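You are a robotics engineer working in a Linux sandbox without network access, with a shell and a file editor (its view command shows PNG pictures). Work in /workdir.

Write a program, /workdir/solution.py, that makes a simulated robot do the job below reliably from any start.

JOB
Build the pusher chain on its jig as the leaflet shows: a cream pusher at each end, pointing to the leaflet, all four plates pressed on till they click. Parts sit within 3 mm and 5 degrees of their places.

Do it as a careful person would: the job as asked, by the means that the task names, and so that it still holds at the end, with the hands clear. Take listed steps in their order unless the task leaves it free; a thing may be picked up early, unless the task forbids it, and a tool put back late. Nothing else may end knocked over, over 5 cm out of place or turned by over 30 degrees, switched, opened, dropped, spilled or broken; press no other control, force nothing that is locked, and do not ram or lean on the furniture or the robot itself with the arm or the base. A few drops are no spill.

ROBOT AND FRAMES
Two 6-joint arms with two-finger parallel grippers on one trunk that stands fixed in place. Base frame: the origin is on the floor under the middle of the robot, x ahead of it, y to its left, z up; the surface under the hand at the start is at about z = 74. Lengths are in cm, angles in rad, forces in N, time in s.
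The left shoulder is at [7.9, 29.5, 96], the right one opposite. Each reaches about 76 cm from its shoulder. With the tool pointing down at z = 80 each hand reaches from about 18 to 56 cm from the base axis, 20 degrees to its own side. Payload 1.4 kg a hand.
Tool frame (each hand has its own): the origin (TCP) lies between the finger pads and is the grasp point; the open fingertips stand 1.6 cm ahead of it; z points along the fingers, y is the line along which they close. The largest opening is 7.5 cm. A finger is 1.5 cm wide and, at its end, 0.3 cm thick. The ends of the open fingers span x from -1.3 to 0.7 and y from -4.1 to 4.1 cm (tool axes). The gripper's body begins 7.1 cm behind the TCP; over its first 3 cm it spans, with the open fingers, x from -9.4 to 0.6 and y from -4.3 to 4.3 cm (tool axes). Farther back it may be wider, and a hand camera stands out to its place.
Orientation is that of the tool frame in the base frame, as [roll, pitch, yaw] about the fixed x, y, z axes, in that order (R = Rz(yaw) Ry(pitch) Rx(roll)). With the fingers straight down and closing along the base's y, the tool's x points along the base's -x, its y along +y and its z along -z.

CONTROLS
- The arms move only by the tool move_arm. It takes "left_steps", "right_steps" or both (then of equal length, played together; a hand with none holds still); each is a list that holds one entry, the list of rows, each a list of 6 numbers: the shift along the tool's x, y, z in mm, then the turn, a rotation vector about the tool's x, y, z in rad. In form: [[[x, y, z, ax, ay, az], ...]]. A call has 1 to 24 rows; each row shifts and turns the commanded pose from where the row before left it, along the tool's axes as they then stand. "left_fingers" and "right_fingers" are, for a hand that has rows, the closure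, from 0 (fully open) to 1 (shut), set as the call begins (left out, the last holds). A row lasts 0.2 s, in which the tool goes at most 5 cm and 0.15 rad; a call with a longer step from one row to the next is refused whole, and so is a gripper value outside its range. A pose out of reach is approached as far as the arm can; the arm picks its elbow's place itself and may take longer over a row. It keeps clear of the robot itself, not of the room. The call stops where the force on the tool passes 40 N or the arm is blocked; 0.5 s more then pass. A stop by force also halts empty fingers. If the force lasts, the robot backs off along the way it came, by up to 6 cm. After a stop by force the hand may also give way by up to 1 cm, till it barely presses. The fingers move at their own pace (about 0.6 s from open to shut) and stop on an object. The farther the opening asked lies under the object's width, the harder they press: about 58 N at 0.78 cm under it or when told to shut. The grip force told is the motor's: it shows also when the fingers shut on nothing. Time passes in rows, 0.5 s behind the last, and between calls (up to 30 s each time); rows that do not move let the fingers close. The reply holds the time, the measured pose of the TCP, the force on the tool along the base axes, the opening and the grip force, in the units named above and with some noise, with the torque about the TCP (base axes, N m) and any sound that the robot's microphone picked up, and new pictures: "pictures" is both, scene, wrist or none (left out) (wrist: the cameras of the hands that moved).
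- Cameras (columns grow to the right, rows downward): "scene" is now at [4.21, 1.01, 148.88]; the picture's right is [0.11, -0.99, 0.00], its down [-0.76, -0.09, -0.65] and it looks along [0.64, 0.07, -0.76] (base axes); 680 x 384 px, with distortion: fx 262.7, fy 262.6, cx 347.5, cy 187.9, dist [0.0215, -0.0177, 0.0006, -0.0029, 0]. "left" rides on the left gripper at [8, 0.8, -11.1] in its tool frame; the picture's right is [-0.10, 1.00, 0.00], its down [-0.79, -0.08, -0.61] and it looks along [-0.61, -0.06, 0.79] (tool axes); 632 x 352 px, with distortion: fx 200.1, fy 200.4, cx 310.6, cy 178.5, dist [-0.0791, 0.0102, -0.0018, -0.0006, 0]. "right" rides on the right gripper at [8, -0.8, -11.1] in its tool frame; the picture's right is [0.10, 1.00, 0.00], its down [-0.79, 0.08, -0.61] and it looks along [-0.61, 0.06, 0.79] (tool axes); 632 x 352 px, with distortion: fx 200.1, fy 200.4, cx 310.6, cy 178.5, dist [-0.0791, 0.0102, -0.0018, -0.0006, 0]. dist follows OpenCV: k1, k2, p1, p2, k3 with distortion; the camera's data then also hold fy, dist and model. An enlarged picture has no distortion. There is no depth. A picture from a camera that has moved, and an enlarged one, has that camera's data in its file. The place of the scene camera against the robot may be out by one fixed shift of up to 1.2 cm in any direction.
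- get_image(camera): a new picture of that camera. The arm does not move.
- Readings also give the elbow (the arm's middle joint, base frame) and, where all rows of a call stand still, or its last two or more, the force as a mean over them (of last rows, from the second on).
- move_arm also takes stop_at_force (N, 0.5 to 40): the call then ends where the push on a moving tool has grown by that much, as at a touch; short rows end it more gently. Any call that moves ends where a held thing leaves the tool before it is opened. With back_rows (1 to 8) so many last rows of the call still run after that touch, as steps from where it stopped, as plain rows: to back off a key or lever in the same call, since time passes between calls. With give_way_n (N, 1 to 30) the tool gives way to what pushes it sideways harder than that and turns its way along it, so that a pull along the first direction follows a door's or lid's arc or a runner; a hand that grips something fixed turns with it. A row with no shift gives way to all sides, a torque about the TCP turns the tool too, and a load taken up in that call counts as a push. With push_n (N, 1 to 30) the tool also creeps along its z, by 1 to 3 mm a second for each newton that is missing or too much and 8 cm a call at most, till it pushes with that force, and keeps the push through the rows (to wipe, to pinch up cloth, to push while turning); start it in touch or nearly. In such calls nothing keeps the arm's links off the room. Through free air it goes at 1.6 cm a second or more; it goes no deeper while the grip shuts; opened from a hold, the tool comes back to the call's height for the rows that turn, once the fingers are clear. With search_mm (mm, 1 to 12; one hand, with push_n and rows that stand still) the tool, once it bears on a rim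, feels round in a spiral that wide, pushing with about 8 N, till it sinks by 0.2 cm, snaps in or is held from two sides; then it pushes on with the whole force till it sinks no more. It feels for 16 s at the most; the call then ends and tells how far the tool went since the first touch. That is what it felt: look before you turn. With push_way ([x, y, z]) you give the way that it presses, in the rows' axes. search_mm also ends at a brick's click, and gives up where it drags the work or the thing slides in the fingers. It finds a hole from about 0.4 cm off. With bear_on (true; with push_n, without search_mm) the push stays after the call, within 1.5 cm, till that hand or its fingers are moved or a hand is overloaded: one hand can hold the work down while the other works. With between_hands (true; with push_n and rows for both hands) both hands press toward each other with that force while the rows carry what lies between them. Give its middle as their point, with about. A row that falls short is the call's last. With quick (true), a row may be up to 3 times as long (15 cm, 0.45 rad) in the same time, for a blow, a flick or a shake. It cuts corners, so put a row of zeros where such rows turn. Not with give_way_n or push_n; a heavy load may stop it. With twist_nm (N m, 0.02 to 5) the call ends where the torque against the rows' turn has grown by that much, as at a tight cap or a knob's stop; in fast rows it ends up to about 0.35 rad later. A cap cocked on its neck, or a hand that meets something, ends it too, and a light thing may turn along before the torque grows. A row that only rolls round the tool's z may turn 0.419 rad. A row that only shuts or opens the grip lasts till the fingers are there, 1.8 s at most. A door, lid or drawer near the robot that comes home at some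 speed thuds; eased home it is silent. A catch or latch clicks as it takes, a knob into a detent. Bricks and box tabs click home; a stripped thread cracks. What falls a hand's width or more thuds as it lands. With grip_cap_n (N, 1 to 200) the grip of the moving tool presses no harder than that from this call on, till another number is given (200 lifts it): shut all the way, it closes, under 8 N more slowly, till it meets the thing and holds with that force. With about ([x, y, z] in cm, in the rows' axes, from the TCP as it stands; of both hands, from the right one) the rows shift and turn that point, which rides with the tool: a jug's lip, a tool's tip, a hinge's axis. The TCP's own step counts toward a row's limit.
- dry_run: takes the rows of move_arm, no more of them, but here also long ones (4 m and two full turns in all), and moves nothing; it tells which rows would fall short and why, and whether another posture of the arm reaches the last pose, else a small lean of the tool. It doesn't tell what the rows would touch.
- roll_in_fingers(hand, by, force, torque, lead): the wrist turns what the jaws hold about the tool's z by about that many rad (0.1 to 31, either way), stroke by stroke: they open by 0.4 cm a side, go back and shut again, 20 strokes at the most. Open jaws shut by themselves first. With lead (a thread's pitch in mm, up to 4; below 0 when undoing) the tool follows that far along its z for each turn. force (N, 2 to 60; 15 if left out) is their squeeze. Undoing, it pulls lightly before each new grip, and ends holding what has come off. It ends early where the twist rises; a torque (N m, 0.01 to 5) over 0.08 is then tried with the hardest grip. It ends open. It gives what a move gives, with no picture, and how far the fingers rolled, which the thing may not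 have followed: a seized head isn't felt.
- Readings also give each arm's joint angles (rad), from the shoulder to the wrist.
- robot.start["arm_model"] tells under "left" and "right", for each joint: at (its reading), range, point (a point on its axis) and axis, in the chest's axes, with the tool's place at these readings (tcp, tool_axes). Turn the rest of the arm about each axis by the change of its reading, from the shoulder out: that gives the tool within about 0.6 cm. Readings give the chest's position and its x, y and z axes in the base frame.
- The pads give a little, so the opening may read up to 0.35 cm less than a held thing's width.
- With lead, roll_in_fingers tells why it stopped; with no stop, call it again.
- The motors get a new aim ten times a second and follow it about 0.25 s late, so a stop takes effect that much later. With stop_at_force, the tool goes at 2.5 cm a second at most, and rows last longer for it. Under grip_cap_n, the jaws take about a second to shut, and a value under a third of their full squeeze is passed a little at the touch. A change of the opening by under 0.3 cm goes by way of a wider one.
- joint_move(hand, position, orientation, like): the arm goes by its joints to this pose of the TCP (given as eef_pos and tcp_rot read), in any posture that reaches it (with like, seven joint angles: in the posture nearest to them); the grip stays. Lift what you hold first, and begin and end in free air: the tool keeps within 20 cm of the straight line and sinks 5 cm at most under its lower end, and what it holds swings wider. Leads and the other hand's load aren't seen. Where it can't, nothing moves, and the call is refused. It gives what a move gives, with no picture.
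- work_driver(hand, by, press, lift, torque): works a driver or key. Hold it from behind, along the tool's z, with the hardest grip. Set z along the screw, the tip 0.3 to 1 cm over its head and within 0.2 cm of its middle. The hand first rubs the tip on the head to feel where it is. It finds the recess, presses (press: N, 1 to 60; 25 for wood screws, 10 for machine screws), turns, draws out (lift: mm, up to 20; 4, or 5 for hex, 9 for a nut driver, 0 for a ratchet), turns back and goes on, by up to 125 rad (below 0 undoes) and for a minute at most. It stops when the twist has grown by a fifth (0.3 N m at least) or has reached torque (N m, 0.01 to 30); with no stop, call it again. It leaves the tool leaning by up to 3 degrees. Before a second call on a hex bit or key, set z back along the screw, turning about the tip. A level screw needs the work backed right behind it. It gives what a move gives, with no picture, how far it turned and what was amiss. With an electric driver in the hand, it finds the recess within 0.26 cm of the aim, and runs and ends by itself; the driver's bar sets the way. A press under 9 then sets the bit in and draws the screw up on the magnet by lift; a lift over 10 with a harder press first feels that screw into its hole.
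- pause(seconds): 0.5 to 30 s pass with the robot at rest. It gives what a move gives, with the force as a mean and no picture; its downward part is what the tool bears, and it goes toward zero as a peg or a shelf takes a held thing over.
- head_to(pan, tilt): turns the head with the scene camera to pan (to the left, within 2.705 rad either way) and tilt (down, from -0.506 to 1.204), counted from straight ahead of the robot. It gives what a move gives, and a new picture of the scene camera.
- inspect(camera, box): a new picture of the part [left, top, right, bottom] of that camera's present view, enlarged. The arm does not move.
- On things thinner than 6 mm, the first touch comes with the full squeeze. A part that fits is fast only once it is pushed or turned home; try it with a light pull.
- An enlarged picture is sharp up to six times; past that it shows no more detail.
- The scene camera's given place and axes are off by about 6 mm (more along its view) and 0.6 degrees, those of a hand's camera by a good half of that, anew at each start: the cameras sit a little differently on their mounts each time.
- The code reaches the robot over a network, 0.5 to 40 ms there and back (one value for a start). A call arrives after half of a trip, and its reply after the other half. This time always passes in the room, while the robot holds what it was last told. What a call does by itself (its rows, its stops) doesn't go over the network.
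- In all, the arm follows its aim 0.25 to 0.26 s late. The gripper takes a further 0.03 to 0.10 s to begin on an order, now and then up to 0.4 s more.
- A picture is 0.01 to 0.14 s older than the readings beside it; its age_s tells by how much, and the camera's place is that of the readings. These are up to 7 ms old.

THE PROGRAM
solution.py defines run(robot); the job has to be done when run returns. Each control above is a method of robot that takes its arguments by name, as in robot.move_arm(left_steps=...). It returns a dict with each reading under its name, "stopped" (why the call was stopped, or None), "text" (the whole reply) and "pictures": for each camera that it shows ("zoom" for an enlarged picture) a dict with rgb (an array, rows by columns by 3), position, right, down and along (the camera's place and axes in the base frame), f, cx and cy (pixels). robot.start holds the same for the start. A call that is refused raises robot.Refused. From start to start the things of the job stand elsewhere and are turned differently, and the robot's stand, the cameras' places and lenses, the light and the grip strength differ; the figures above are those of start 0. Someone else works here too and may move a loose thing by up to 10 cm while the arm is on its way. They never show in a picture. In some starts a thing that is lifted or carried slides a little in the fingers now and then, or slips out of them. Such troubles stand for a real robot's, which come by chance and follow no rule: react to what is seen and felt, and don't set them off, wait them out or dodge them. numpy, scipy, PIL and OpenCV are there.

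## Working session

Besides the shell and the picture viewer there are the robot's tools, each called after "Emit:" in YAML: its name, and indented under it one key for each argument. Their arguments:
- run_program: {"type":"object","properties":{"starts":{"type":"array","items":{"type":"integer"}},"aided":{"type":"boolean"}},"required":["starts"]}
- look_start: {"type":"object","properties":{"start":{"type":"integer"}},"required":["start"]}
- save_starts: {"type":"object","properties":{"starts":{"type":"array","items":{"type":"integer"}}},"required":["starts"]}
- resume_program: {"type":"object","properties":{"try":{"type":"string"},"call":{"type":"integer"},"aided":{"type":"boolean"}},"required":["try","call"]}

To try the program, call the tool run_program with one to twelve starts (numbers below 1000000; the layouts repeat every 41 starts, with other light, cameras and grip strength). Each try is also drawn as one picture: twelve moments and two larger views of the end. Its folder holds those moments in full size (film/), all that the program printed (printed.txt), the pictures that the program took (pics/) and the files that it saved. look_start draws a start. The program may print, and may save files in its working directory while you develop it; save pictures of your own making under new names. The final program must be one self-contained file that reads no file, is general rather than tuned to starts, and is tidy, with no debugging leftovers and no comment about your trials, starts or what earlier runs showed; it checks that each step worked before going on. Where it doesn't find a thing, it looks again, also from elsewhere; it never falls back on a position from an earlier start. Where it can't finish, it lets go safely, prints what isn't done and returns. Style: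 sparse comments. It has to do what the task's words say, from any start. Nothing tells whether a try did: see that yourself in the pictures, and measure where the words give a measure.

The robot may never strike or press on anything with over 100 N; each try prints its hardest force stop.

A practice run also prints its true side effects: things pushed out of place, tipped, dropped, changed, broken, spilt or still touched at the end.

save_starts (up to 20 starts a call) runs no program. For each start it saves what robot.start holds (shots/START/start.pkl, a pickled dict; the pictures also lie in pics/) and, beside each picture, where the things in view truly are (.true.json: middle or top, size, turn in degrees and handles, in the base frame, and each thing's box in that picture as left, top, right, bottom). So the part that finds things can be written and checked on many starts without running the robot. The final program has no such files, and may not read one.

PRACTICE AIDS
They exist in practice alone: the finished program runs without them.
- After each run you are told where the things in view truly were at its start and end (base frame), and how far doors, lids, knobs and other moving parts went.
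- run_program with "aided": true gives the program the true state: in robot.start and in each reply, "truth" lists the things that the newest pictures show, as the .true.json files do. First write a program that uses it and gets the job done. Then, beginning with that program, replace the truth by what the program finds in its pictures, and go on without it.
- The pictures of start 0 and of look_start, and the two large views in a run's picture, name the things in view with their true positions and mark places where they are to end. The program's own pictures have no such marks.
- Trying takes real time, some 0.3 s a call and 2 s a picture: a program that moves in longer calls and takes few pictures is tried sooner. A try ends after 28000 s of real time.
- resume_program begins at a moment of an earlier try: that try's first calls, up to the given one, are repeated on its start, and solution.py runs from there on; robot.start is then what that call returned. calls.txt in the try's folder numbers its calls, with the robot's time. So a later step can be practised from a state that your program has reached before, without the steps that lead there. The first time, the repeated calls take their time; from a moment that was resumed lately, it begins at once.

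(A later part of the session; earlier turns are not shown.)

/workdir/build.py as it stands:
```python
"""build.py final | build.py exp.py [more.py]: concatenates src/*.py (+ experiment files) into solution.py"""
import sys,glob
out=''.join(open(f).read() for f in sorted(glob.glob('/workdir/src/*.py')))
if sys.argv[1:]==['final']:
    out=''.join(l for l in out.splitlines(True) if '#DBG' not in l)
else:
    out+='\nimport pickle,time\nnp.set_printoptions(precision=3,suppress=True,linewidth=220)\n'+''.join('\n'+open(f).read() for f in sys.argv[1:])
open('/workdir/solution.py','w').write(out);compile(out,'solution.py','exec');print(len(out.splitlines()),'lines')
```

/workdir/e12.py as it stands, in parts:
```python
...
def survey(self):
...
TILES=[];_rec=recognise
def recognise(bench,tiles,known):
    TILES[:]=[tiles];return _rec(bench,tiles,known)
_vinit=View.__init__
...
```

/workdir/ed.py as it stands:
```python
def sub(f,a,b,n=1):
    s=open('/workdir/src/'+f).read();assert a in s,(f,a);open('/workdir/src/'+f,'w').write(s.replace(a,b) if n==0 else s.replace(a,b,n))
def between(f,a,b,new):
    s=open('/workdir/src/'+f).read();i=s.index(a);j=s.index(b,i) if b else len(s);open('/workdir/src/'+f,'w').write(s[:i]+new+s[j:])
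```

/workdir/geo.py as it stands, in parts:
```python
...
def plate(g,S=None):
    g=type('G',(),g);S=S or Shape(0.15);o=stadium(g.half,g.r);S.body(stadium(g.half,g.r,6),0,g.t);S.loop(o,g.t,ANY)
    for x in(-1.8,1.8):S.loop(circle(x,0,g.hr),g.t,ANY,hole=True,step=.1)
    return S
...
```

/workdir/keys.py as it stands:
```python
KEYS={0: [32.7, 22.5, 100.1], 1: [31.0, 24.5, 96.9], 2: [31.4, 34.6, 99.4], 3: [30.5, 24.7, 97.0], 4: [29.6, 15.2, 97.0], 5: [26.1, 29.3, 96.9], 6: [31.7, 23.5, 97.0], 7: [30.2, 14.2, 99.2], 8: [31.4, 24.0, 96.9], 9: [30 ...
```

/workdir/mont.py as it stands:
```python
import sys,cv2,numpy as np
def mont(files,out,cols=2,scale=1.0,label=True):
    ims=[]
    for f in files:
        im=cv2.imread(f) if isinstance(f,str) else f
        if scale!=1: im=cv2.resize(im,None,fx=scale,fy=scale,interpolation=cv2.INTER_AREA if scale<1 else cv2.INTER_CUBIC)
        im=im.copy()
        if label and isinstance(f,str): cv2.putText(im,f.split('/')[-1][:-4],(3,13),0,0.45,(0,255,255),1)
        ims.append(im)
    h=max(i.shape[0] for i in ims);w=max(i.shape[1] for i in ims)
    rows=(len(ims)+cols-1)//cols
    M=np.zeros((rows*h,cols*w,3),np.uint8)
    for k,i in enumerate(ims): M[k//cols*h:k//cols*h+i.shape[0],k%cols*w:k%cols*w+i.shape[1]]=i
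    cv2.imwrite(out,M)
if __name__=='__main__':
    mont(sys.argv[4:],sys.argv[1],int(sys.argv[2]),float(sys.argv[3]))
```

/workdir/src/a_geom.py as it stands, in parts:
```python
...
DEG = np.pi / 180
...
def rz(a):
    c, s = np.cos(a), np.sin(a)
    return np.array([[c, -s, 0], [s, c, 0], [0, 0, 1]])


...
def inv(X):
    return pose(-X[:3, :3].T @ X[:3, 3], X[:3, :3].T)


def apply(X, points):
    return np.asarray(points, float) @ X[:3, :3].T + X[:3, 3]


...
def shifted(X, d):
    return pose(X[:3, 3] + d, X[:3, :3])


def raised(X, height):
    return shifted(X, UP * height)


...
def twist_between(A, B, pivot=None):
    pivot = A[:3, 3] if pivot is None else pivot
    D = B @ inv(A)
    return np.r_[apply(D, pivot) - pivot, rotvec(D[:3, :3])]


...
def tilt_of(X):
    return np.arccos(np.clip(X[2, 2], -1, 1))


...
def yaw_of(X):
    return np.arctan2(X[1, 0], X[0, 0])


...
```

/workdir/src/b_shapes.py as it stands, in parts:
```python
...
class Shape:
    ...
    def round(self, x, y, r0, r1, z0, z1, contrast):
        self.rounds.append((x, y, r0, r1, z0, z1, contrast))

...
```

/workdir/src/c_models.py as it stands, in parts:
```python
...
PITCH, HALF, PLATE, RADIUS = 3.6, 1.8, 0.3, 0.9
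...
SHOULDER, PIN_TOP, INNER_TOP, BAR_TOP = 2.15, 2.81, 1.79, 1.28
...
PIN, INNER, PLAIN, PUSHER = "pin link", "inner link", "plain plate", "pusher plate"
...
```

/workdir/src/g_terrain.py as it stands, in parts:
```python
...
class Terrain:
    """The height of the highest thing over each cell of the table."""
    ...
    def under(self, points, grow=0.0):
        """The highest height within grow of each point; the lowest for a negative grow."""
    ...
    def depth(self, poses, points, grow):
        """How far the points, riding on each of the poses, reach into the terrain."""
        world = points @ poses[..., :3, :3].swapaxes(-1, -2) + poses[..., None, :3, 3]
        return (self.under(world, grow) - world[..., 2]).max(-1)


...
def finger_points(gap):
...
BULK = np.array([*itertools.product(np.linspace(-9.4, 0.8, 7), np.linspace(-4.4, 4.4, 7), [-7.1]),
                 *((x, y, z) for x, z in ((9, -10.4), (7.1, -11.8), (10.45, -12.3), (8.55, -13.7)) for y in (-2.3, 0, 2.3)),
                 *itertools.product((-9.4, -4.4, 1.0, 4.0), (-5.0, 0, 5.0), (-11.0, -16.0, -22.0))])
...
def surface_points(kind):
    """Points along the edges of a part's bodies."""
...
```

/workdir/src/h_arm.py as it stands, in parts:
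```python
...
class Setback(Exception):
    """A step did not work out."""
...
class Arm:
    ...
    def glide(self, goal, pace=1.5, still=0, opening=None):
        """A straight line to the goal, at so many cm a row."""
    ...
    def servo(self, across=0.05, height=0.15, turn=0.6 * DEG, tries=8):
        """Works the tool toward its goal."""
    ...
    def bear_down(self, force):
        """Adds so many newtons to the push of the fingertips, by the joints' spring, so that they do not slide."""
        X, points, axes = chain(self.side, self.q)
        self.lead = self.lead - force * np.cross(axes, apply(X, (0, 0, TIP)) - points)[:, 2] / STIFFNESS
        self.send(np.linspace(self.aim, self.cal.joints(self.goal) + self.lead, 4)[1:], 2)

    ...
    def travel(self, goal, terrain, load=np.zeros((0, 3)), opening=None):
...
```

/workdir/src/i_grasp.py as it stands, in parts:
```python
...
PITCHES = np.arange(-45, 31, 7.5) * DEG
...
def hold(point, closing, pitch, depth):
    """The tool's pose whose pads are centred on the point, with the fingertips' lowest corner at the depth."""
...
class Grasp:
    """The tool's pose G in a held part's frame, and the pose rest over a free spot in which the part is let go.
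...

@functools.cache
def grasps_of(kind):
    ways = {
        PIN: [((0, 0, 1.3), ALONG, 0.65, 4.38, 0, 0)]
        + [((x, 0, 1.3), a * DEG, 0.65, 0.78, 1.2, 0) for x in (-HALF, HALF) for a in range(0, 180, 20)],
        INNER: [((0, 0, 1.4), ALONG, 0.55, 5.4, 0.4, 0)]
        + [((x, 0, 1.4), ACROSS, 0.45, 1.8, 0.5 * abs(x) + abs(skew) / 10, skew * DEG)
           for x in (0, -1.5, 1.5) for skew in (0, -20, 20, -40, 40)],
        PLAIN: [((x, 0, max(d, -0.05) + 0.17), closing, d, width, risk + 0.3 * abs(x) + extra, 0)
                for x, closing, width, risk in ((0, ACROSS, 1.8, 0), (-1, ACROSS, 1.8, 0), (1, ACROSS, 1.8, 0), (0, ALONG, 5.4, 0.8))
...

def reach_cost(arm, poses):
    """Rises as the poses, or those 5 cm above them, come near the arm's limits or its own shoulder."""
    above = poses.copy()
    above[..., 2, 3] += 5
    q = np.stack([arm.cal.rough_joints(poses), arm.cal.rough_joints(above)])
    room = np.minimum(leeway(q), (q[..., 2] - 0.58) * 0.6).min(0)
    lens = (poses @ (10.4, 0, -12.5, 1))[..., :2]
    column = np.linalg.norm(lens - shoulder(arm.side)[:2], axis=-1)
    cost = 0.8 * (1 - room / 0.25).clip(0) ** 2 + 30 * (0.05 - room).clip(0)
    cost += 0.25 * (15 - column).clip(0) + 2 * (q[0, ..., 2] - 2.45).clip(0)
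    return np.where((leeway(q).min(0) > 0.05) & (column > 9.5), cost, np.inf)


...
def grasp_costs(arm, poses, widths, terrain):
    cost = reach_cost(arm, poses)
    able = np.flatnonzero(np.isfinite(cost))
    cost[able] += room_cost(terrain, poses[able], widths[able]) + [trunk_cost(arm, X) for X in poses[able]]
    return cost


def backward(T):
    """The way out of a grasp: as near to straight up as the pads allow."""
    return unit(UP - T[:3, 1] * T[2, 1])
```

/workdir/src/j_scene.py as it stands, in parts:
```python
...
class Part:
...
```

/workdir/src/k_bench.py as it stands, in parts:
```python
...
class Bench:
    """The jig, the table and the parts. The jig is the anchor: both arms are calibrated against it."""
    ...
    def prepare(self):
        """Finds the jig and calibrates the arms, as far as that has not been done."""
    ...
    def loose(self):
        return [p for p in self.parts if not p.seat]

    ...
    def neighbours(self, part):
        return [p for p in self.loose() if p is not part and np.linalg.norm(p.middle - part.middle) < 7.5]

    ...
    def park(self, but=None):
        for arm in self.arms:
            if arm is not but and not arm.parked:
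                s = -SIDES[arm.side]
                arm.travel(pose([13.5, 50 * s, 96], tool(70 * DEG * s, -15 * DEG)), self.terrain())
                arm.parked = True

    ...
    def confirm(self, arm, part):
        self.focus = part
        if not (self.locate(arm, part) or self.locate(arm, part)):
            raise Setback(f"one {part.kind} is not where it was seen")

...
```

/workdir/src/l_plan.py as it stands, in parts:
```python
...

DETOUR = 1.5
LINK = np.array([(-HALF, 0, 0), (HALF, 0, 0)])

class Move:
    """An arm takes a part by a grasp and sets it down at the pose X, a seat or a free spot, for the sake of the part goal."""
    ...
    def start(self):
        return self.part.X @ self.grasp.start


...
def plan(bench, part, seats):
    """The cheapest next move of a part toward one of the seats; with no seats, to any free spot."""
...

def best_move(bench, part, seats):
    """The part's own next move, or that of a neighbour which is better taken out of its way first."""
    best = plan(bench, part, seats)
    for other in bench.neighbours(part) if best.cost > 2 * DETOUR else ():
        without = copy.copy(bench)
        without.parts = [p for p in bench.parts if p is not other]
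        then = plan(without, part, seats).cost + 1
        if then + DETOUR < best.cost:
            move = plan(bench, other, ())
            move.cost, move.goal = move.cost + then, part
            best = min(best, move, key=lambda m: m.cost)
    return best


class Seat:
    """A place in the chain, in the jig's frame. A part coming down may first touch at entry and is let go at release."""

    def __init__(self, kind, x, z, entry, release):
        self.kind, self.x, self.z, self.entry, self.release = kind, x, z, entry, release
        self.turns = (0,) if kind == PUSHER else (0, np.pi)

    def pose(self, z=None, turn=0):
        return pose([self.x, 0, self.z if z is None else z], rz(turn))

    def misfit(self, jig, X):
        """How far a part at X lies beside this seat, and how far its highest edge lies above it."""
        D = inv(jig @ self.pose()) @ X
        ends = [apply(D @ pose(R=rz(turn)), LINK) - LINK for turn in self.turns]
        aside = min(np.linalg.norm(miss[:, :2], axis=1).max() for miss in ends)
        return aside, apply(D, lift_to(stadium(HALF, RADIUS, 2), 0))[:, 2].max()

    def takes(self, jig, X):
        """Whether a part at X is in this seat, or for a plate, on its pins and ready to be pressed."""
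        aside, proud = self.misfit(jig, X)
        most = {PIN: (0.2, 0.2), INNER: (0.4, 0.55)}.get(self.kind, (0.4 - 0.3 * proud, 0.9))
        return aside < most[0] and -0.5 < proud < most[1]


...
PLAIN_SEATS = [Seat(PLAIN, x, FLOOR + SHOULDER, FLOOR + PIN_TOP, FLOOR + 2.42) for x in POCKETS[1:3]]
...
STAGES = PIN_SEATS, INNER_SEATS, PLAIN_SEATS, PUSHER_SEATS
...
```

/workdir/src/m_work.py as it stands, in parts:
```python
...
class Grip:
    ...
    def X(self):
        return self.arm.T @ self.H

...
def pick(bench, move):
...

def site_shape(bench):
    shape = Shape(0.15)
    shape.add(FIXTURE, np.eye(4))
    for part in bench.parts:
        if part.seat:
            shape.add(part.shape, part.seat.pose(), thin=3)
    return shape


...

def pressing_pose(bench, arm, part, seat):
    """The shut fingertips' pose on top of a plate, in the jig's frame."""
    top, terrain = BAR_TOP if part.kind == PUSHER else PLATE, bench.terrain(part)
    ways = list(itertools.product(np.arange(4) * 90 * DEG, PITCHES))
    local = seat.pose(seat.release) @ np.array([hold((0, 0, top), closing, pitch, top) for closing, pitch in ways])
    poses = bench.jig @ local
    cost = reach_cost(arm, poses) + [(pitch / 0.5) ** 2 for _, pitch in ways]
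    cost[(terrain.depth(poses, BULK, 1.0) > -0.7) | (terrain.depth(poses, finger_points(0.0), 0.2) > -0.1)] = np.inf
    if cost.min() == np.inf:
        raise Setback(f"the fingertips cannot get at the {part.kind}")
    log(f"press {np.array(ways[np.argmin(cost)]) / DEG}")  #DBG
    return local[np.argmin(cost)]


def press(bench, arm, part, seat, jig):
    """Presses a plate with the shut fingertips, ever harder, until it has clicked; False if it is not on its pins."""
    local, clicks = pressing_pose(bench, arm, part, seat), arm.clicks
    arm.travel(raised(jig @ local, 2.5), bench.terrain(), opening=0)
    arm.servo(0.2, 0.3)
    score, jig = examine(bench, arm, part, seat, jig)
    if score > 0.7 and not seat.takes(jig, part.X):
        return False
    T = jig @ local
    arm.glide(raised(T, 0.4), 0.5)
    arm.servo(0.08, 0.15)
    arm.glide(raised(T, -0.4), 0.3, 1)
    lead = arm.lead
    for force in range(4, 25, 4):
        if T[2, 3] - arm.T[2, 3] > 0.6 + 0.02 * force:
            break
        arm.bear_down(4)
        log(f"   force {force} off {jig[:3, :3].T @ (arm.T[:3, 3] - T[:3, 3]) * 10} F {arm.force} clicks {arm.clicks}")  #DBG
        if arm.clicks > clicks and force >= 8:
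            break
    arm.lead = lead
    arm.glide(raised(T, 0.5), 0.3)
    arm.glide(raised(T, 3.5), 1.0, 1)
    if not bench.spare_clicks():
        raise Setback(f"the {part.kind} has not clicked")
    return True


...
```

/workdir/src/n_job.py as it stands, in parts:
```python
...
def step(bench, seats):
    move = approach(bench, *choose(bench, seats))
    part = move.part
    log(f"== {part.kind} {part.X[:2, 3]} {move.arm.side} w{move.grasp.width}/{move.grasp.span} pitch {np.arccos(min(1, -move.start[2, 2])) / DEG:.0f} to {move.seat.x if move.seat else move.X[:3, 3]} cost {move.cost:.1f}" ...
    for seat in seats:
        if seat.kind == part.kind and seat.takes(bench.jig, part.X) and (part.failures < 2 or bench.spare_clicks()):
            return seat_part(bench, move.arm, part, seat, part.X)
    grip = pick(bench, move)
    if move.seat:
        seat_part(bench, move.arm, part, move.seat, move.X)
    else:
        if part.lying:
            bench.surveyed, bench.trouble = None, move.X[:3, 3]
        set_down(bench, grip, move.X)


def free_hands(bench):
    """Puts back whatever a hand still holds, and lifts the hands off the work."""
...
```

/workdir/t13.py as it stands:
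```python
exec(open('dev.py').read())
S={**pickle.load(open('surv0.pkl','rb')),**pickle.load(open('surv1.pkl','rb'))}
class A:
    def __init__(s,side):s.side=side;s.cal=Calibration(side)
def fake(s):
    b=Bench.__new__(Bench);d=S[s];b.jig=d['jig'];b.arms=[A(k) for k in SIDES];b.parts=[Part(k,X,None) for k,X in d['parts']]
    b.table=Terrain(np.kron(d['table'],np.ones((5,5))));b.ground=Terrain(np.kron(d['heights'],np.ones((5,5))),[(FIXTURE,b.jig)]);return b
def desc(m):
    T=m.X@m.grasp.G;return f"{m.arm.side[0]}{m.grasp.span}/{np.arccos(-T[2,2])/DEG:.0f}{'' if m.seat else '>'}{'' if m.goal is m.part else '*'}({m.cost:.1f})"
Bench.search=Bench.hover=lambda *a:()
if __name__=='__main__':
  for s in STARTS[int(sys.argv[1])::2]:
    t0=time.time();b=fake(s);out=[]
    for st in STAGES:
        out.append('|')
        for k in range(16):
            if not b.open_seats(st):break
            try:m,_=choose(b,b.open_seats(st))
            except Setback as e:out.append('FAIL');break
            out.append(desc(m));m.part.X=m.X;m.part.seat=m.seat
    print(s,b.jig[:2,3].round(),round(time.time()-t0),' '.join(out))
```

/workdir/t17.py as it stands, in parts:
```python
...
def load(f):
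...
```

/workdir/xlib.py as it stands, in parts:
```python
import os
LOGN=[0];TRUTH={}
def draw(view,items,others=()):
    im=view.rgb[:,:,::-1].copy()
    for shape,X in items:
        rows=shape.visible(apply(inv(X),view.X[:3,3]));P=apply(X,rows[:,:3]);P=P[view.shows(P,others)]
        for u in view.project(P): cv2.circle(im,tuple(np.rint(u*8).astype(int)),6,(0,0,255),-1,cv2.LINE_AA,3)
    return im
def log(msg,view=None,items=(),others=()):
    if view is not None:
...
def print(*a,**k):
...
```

```bash
cd /workdir && sed -n 322,362p runs/023_start68/log.txt | cut -c1-200
```

```text
press [90.  0.]
   servo 0 [ 1.33  0.87 -0.94  0.02  0.13 -0.3 ]
[94] jig 0.50 n 463 d [ 0.8  -0.56  0.24  0.05  0.18 -0.01]
[95] examine 0.92 [-0.03 -0.31  1.79] rot [ 0.74  0.33 -0.29]
   servo 1 [ 0.1   0.41  0.9   0.11 -0.07 -0.08]
   HEARD snap
   force 4 off [-0.85  2.18 -1.49] F [-2.03 -0.49  5.65] clicks 1
   force 8 off [-0.64  2.03 -2.25] F [0.79 1.1  9.92] clicks 1
[96] locate plain plate [0.99 0.45] ends 0.96 face 1.00 share 1.00 tilt 0.4 z 73.92 d [-0.85  1.9  -1.54  2.82 -0.13  0.93]
== plain plate [35.89 10.59] right w5.4/5.4 pitch 37 to [41.45 15.44 74.  ] cost 7.9
   servo 3 [ 0.52  1.36  1.62  0.14 -0.21  0.07]
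   servo 0 [ 0.08  0.11 -2.94 -0.17  0.13  0.05]
[97] locate plain plate [0.97] ends 0.92 face 1.00 share 1.00 tilt 0.4 z 74.06 d [ 1.27 -2.75  1.44 -0.67 -0.08 -0.07]
   servo 1 [ 0.79 -0.15 -0.24 -0.06  0.16 -0.01]
   servo 4 [-0.29  0.86 -3.07  0.72  0.79  0.16]
blocked [ 0.29 -0.86  3.07]
Setback: the fingers do not get round the plain plate
   pusher plate [0.95 0.92] next 0.48
   plain plate [0.75 0.89] next 0.57

  part pusher plate [ 45.02 -26.23  73.98] tilt 0 score 0.95
  part pusher plate [ 21.6  -12.06  74.38] tilt 12 score 0.92
  part plain plate [35.98 10.41 74.08] tilt 2 score 0.89
[98] locate plain plate [0.98 0.44] ends 0.92 face 1.00 share 1.00 tilt 0.5 z 74.08 d [ 0.66 -1.35  0.03  1.57 -0.2   0.55]
== plain plate [36.04 10.27] right w5.4/5.4 pitch 45 to [34.11 14.2  74.  ] cost 10.6
   servo 2 [-0.03  0.82  0.87  0.23 -0.12  0.06]
   servo 1 [-0.4   0.9  -0.2   0.08 -0.23  0.2 ]
[99] locate plain plate [0.91] ends 0.86 face 1.00 share 1.00 tilt 0.5 z 74.01 d [ 0.02 -0.03 -0.67  0.03 -0.01  0.06]
   servo 3 [-0.17  0.14  0.88 -0.07 -0.16  0.19]
   servo 4 [-0.59 -0.01 -3.    0.77  0.59  0.14]
blocked [0.59 0.01 3.  ]
Setback: the fingers do not get round the plain plate
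   pusher plate [0.95 0.91] next 0.49
   plain plate [0.75 0.81] next 0.59

  part pusher plate [ 45.02 -26.23  73.99] tilt 0 score 0.95
  part pusher plate [ 21.6  -12.06  74.35] tilt 11 score 0.91
  part plain plate [36.17 10.43 74.01] tilt 1 score 0.81
[100] locate plain plate [0.99 0.77] ends 0.99 face 1.00 share 1.00 tilt 0.3 z 74.15 d [-0.71 -0.03  1.34  0.93  0.4   0.52]
Setback: no plain plate is to be found within reach
   pusher plate [0.95 0.91] next 0.52
```

```bash
cd /workdir && python mont.py /tmp/m.png 2 0.9 runs/023_start68/v096.jpg runs/023_start68/v097.jpg runs/023_start68/v099.jpg runs/023_start68/v100.jpg; grep -n "jig" runs/023_start68/log.txt | head -3; cat runs/023_start68/printed.txt | tail -5; grep -n "plain plate" runs/023_start68/log.txt | head; grep -E 'plain|pusher' runs/023_start27/log.txt | grep -E '==|Setback' | cut -c1-150
```

```text
93:[14] jig 0.84 n 167 d [-0.17  0.26 -0.17  0.01  0.21 -0.07]
96:[16] jig 0.85 n 175 d [ 0.46  0.03 -0.03 -0.02  0.04  0.03]
100:[17] jig 0.85 n 162 d [-0.48 -0.37 -0.11 -0.    0.05 -0.08]
4:   plain plate [0.99 0.98] next 0.6
16:  part plain plate [35.98 10.41 74.08] tilt 2 score 0.99
17:  part plain plate [ 42.18 -21.84  75.39] tilt 5 score 0.98
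43:   plain plate [0.99 0.98] next 0.62
55:  part plain plate [35.98 10.41 74.08] tilt 2 score 0.99
56:  part plain plate [ 42.18 -21.83  75.39] tilt 6 score 0.98
69:[5] locate plain plate [0.99] ends 0.98 face 1.00 share 1.00 tilt 6.4 z 75.53 d [-0.74  0.27  1.39  0.98 -1.58  1.42]
71:== plain plate [ 42.11 -21.81] right w1.8/1.8 pitch 14 to [ 30.45 -16.15  74.56] cost 2.1
74:[7] locate plain plate [0.96] ends 0.95 face 1.00 share 1.00 tilt 6.5 z 75.48 d [-0.45 -0.08 -0.5   0.06  0.1  -0.12]
177:   plain plate [0.99 0.76] next 0.57
== pusher plate [42.32 -8.03] right w1.2/1.2 pitch 0 to [ 41.33 -27.83  74.  ] cost 1.7
== plain plate [ 42.24 -21.66] right w1.8/1.8 pitch 7 to [ 34.81 -21.15  74.  ] cost 2.1
== plain plate [ 34.88 -21.09] right w1.8/1.8 pitch 0 to 3.6 cost 0.3
== plain plate [36.01 10.47] right w5.4/5.4 pitch 45 to [35.04 12.49 74.  ] cost 7.7
Setback: the fingers have missed the plain plate
== plain plate [36.07  9.56] right w5.4/5.4 pitch 15 to -3.6 cost 4.8
== pusher plate [ 41.71 -27.79] right w1.2/1.2 pitch 1 to [ 42.   -25.78  74.  ] cost 1.6
== pusher plate [ 42.19 -25.8 ] right w1.2/1.2 pitch 1 to 10.8 cost 0.0
== pusher plate [ 21.5  -12.01] right w1.2/1.2 pitch 13 to [26.56 16.99 74.  ] cost 2.3
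== pusher plate [26.55 17.18] left w1.2/1.2 pitch 0 to -10.8 cost 0.1
```

View /tmp/m.png

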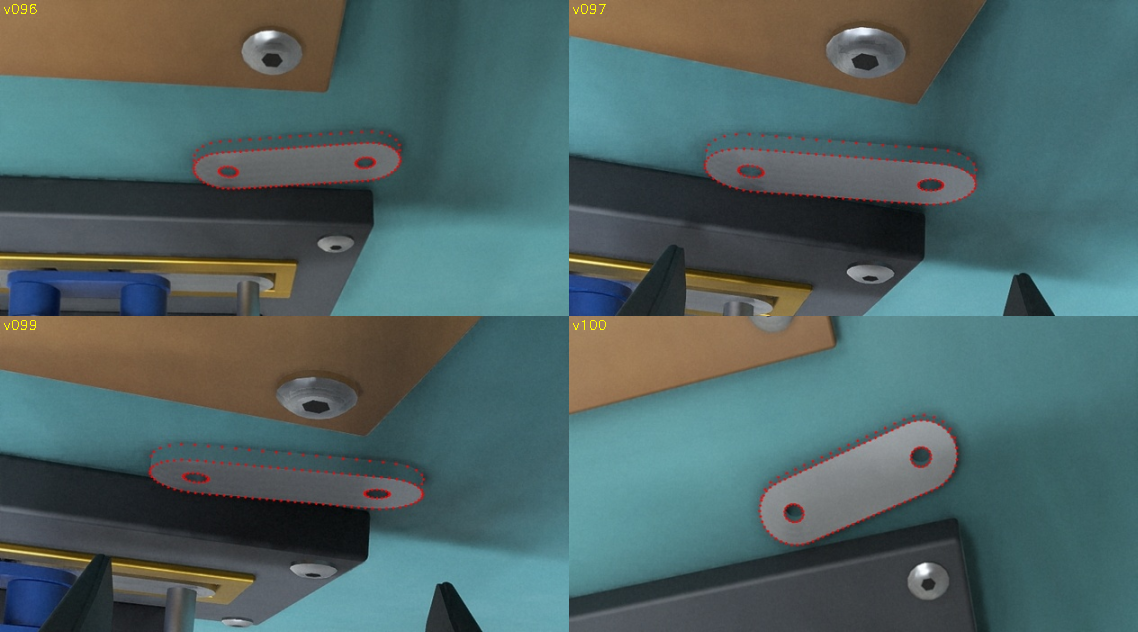

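```bash
cd /workdir && cp -r src bak/src_c9b
cat > /tmp/e.py <<'E'
from ed import *
sub('i_grasp','''def reach_cost(arm, poses):''','''@functools.cache
def touches_of(kind):
    """Poses of the shut fingertips on top of a plate."""
    top = BAR_TOP if kind == PUSHER else PLATE
    return [Grasp(hold((0, 0, top), closing * DEG, pitch, top), 0.0, (pitch / 0.5) ** 2)
            for closing, pitch in itertools.product(range(0, 360, 90), PITCHES)]


def reach_cost(arm, poses):''')
sub('l_plan','DETOUR = 1.5\n','DETOUR, SLIDE = 1.5, 3.5\n')
between('l_plan','def best_move(','class Seat:','''def slides(bench, part):
    """Moves that draw a flat plate over level ground, under the shut fingertips."""
    terrain, points, touches = bench.terrain(part), surface_points(part.kind), touches_of(part.kind)
    G, width, risk = (np.array([getattr(t, name) for t in touches]) for name in ("G", "width", "risk"))
    whims = np.random.default_rng(part.failures).random(8) * min(part.failures, 3)
    for way, length in itertools.product(range(8), (1.5, 3.0)):
        path = np.array([shifted(part.X, bench.jig[:3, :3] @ rz(way * 45 * DEG)[:, 0] * d) for d in np.linspace(0, length, 7)])
        floor = terrain.under(apply(path[-1], points), 0.3)
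        if terrain.depth(path[1:], points, -0.1).max() < 0.3 and np.abs(floor - part.X[2, 3]).max() < 0.3:
            costs = np.array([sum(grasp_costs(arm, X @ G, width, terrain) for X in path[::6]) / 2 + risk for arm in bench.arms])
            a, g = np.unravel_index(costs.argmin(), costs.shape)
            yield Move(part, SLIDE + costs[a, g] + whims[way], bench.arms[a], touches[g], path[-1])


def best_move(bench, part, seats):
    """The part's own next move, a slide that makes room round it, or the move of a neighbour which is in its way."""
    best = plan(bench, part, seats)
    for other in bench.neighbours(part) if best.cost > 2 * DETOUR else ():
        without = copy.copy(bench)
        without.parts = [p for p in bench.parts if p is not other]
        then = plan(without, part, seats).cost + 1
        if then + DETOUR < best.cost:
            move = plan(bench, other, ())
            move.cost, move.goal = move.cost + then, part
            best = min(best, move, key=lambda m: m.cost)
    for move in slides(bench, part) if part.kind == PLAIN and tilt_of(part.X) < 4 * DEG and best.cost > SLIDE + DETOUR else ():
        if move.cost < best.cost:
            here, part.X = part.X, move.X
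            move.cost, part.X = move.cost + plan(bench, part, seats).cost, here
            best = min(best, move, key=lambda m: m.cost)
    return best


''')
between('m_work','def pressing_pose(','def press(','''def pressing_pose(bench, arm, part, seat):
    """The shut fingertips' pose on top of a plate, in the jig's frame."""
    touches, terrain = touches_of(part.kind), bench.terrain(part)
    local = seat.pose(seat.release) @ np.array([t.G for t in touches])
    poses = bench.jig @ local
    cost = reach_cost(arm, poses) + [t.risk for t in touches]
    cost[(terrain.depth(poses, BULK, 1.0) > -0.7) | (terrain.depth(poses, finger_points(0.0), 0.2) > -0.1)] = np.inf
    if cost.min() == np.inf:
        raise Setback(f"the fingertips cannot get at the {part.kind}")
    return local[np.argmin(cost)]


''')
sub('m_work','''def site_shape(bench):''','''def slide(bench, move):
    """Draws a plate along under the shut fingertips; where it ends up is then looked for anew."""
    arm, T, end = move.arm, move.start, move.X @ move.grasp.G
    bench.mishaps.append(copy.copy(move.part))
    bench.surveyed = None
    arm.glide(raised(T, 0.5), 0.7, opening=0)
    arm.servo(0.1, 0.15)
    arm.glide(raised(T, -0.4), 0.3, 1)
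    lead = arm.lead
    arm.bear_down(3)
    log(f"slide from {twist_between(T, arm.T) * [10, 10, 10, 57, 57, 57]} F {arm.force}")  #DBG
    arm.glide(raised(end, -0.4), 0.25, 1)
    log(f"slide to {twist_between(end, arm.T) * [10, 10, 10, 57, 57, 57]} F {arm.force}")  #DBG
    arm.lead = lead
    arm.glide(raised(end, 3.5), 0.5, 1)


def site_shape(bench):''')
sub('n_job','''    grip = pick(bench, move)
''','''    if not move.grasp.width:
        return slide(bench, move)
    grip = pick(bench, move)
''')
E
cat ed.py; PYTHONPATH=. python /tmp/e.py && python build.py xlib.py
```

```text
def sub(f,a,b,n=1):
    s=open('/workdir/src/'+f).read();assert a in s,(f,a);open('/workdir/src/'+f,'w').write(s.replace(a,b) if n==0 else s.replace(a,b,n))
def between(f,a,b,new):
    s=open('/workdir/src/'+f).read();i=s.index(a);j=s.index(b,i) if b else len(s);open('/workdir/src/'+f,'w').write(s[:i]+new+s[j:])Traceback (most recent call last):
  File "/tmp/e.py", line 2, in <module>
    sub('i_grasp','''def reach_cost(arm, poses):''','''@functools.cache
    ~~~^^^^^^^^^^^^^^^^^^^^^^^^^^^^^^^^^^^^^^^^^^^^^^^^^^^^^^^^^^^^^^^^
    def touches_of(kind):
    ^^^^^^^^^^^^^^^^^^^^^
    ...<5 lines>...
    
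    
    def reach_cost(arm, poses):''')
    ^^^^^^^^^^^^^^^^^^^^^^^^^^^^^^^
  File "/workdir/ed.py", line 2, in sub
    s=open('/workdir/src/'+f).read();assert a in s,(f,a);open('/workdir/src/'+f,'w').write(s.replace(a,b) if n==0 else s.replace(a,b,n))
      ~~~~^^^^^^^^^^^^^^^^^^^
FileNotFoundError: [Errno 2] No such file or directory: '/workdir/src/i_grasp'
```

```bash
cd /workdir && sed -i "s/'i_grasp'/'i_grasp.py'/; s/'l_plan'/'l_plan.py'/g; s/'m_work'/'m_work.py'/g; s/'n_job'/'n_job.py'/" /tmp/e.py && PYTHONPATH=. python /tmp/e.py && python build.py xlib.py && cat dev.py && cat > t22.py <<'E'
exec(open('t13.py').read().split("if __name__")[0])
b=fake(0)
b.parts=[]
for st in STAGES[:2]:
    for s in st:
        p=Part(s.kind,b.jig@s.pose());p.seat=s;b.parts.append(p)
rng=np.random.default_rng(int(sys.argv[1]))
T=Terrain(b.ground.heights)
n=0
while n<25:
    X=b.jig@pose((rng.uniform(-18,22),rng.uniform(-20,-4),0),rz(rng.uniform(0,np.pi) if rng.random()<.5 else rng.normal()*.2+np.pi/2*rng.integers(2)))
    P=apply(X,surface_points(PLAIN));h=T.under(P,0)
    if h.max()-h.min()>.01 or T.under(P,.3).max()-h.max()<.3:continue
    X[2,3]=h.max();n+=1
    p=Part(PLAIN,X);b.parts.append(p);t0=time.time()
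    m0=plan(b,p,PLAIN_SEATS);m=best_move(b,p,PLAIN_SEATS)
    print((inv(b.jig)@X)[:3,3].round(1),round(yaw_of(inv(b.jig)@X)/DEG),f'{m0.cost:.1f}',desc(m) if m.arm else None,(m.X[:2,3]-X[:2,3]).round(1) if m.arm and not m.grasp.width else '',round(time.time()-t0,1));b.parts.pop()
E
python t22.py 0
```

```text
2133 lines
import pickle,glob,time,sys,os
for f in sorted(glob.glob('/workdir/src/*.py')):
    exec(compile(open(f).read(),f,'exec'))
from mont import mont
np.set_printoptions(precision=3,suppress=True,linewidth=200)
STARTS=[0,1,2,4,5,6,7,10,11,13,15,16,17,18]
def data(s): return pickle.load(open(glob.glob(f'/workdir/runs/00[78]_start{s}/log.pkl')[0],'rb'))
def draw(view,items,k=1,im=None,others=()):
    if im is None: im=cv2.resize(view.rgb[:,:,::-1],None,fx=k,fy=k,interpolation=cv2.INTER_CUBIC)
    for shape,X,*col in items:
        rows=shape.visible(apply(inv(X),view.X[:3,3]));P=apply(X,rows[:,:3]);P=P[view.shows(P,others)]
        for u in view.project(P): cv2.circle(im,tuple(np.rint(((u+.5)*k-.5)*8).astype(int)),6,col[0] if col else (0,0,255),-1,cv2.LINE_AA,3)
    return im
def crop(im,view,c,half,k=1,size=300):
    u=(view.project(c)[0]+.5)*k-.5;h=half*view.scale(c)*k
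    return cv2.warpAffine(im,np.array([[size/2/h,0,size/2-u[0]*size/2/h],[0,size/2/h,size/2-u[1]*size/2/h]]),(size,size),flags=cv2.INTER_LINEAR)
def text(im,s,y=14): cv2.putText(im,s,(3,y),0,.45,(0,0,0),3);cv2.putText(im,s,(3,y),0,.45,(0,255,255),1);return im
MOUNT={s:mount(s) for s in SIDES}
def toolpose(e):
    r=e['r'];s=e['side'];return pose(r[s+'_eef_pos'],Rotation.from_euler('xyz',r[s+'_tcp_rot']).as_matrix())
def qof(e): return np.delete(np.array(e['r'][e['side']+'_joint angles']),2)
def handview(e,key='pic'):
    V=View(e[key]);gap=round(e['r'][e['side']+'_finger_gap'],1);V.blockers=[(gripper(gap),inv(MOUNT[e['side']]))];return V
def truepose(t):
    off={'pin link':[0,0,1.4],'inner link':[0,0,.9],'plain plate':[0,0,.15],'pusher plate':[0,2.8,.65]}[t['name']];R=rz(t['yaw']*DEG)
    return pose(np.array(t['centre'])-R@off,R)
JIGS=pickle.load(open('/workdir/jigs.pkl','rb'))
[ 19.4 -14.3   0. ] 107 4.1 r1.8/23(4.1)  0.9
[17.6 -6.8  0. ] 42 1.0 r1.8/15(1.0)  0.4
[  3.  -11.6   0.6] 177 1.5 l1.8/8(1.5)  0.4
[ 0.9 -5.4  0. ] 6 inf l0.0/15>(6.2) [-1.5 -0. ] 2.2
[ 14.  -12.3   0.6] 105 1.0 r1.8/15(1.0)  0.5
[  4.3 -19.8   0. ] -4 3.5 l5.4/23(3.5)  1.8
[ -3.7 -11.5   0.6] 140 3.2 l5.4/15(3.2)  0.9
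[ 15.6 -12.2   0.6] 46 1.4 r1.8/8(1.4)  0.5
[ -6.9 -14.2   0.6] 88 1.5 l1.8/0(1.5)  0.4
[-10.  -13.1   0.6] 98 1.2 l1.8/8(1.2)  0.4
[ 19.1 -12.4   0. ] 86 3.7 r5.4/23(3.7)  1.1
[  8.7 -13.1   0.6] 119 1.4 r1.8/8(1.4)  0.5
[ 12.1 -15.6   0.6] 87 1.0 r1.8/15(1.0)  0.4
[ 12.2 -13.    0.6] -11 4.1 l1.8/23(4.1)  0.4
[ 15.5 -19.8   0. ] -7 4.3 l5.4/30(4.3)  0.9
[ 11.9 -12.5   0.6] 132 1.4 r1.8/8(1.4)  0.5
[-10.7 -12.5   0.6] 93 0.6 l1.8/8(0.6)  0.4
[-16.2  -7.    0. ] 90 0.6 l1.8/8(0.6)  0.4
[  6.  -19.5   0. ] 0 3.6 l5.4/8>(3.6)  1.2
[ 15.  -13.1   0.6] 2 1.4 r1.8/8(1.4)  0.5
[ 14.  -13.7   0.6] 102 1.7 r1.8/8(1.7)  0.5
[ 19.4 -19.    0. ] 109 1.0 r1.8/15(1.0)  0.4
[  7.7 -15.7   0.6] 75 0.9 l1.8/0(0.9)  0.4
[ 4.9 -7.6  0. ] -15 4.4 l5.4/15(4.4)  0.7
[-15.8 -14.9   0. ] 69 3.1 l1.8/15(3.1)  0.4
```

```bash
cd /workdir && python - <<'E'
import json,glob
for s in range(20):
    f=glob.glob(f'shots/{s}/pics/*scene*.true.json')[0];T=json.load(open(f))
    T=T if isinstance(T,list) else T.get('things',T)
    print(s,[(t['centre'],t.get('tilt')) for t in T if t['name']=='plain plate'])
E
```

```text
0 [([32.1, 6.8, 74.2], 0), ([45.8, -10.8, 75.1], 7)]
1 [([29.4, 14.2, 75.3], 45), ([31.1, -18.1, 74.2], 0)]
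2 [([39.4, 22.3, 74.2], 0), ([52.7, -4.8, 75.6], 0)]
3 [([31.7, 18.7, 74.2], 0), ([51.9, -10.0, 75.6], 1)]
4 [([25.3, 12.2, 74.2], 0), ([34.4, -17.0, 75.3], 16)]
5 [([43.9, 18.6, 75.6], 0), ([44.3, -10.3, 75.6], 12)]
6 [([47.4, 8.3, 74.8], 0), ([50.8, -18.0, 74.8], 14)]
7 [([43.1, 3.7, 75.6], 0), ([26.1, -18.6, 75.8], 0)]
8 [([31.7, 18.9, 74.2], 0), ([31.8, -13.7, 74.2], 0)]
9 [([25.1, 19.4, 74.2], 0), ([45.4, -4.7, 75.5], 9)]
10 [([47.8, 12.7, 74.8], 52), ([44.5, -8.9, 74.6], 10)]
11 [([41.0, 26.4, 75.0], 20), ([48.0, -6.4, 74.6], 30)]
12 [([54.4, 17.0, 75.6], 5), ([30.1, -1.0, 74.2], 0)]
13 [([42.4, 5.8, 75.8], 0), ([47.1, -16.5, 74.6], 19)]
14 [([36.4, 8.6, 74.2], 0), ([37.8, -21.4, 75.1], 25)]
15 [([39.4, 13.3, 74.5], 7), ([45.2, -16.7, 74.5], 9)]
16 [([29.5, 19.1, 75.6], 39), ([37.1, -11.4, 74.6], 25)]
17 [([28.8, 16.9, 75.3], 44), ([44.8, 1.8, 75.5], 8)]
18 [([54.0, 5.8, 75.6], 0), ([51.7, -16.7, 75.7], 3)]
19 [([38.1, 24.2, 74.2], 0), ([46.3, -7.8, 75.6], 0)]
```

```bash
cd /workdir && python - <<'E'
s=open('e12.py').read()
s=s.replace("""def recognise(bench,tiles,known):
    TILES[:]=[tiles];return _rec(bench,tiles,known)""","""def recognise(bench,far,near,known):
    TILES[:]=[near+far];return _rec(bench,far,near,known)""")
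open('e12.py','w').write(s)
E
cat > e12a.py <<'E'
SEED=0
PLAN={0:{PIN:'table jig',INNER:'jig'},3:{PIN:'jig',INNER:'jig rack'},5:{PIN:'rack',INNER:'rack jig'},1:{PIN:'jig rack',INNER:'jig'},10:{PIN:2,INNER:2,PLAIN:1,PUSHER:1}}
E
cat > e13.py <<'E'
_run3=run
def slides_test(robot):
    bench=Bench(robot);bench.prepare();rng=np.random.default_rng(1)
    def truth():
        r=robot.get_image(camera='scene');return ' '.join(f"{t['centre']} yaw {t.get('yaw')};" for t in r.get('truth',[]) if t['name']==PLAIN)
    for k in range(6):
        try:
            free_hands(bench);bench.survey();log('TRUTH '+truth())
            parts=[p for p in bench.loose() if p.kind==PLAIN and tilt_of(p.X)<8*DEG]
            part=parts[k%len(parts)];moves=[m for m in slides(bench,part) if m.cost<6]
            if not moves: log('no slides');continue
            m=moves[rng.integers(len(moves))]
            bench.park(but=m.arm);m.arm.travel(shifted(m.start,backward(m.start)*4.5),bench.terrain(),opening=1.0);d=m.X[:3,3]-part.X[:3,3]
            bench.confirm(m.arm,part);m.X=shifted(part.X,d)
            log(f'== SLIDE {m.arm.side} {part.X[:3,3]} by {d} pitch {np.arccos(min(1,-m.start[2,2]))/DEG:.0f} tool x {m.start[:2,0]} cost {m.cost:.1f}')
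            slide(bench,m)
        except Setback as e: log(f'Setback {e}')
    free_hands(bench);bench.park();log('TRUTH '+truth())
def run(robot):
    s=min(KEYS,key=lambda s:np.abs(np.subtract(KEYS[s],robot.start['left_eef_pos'])).sum())
    if np.abs(np.subtract(KEYS[s],robot.start['left_eef_pos'])).sum()<.4 and s in (8,14,2,18):
        try:slides_test(robot)
        except Exception:
            import traceback;log('CRASH '+traceback.format_exc())
    else:_run3(robot)
E
python build.py xlib.py keys.py e12.py e12a.py e13.py
```

```text
2260 lines
```

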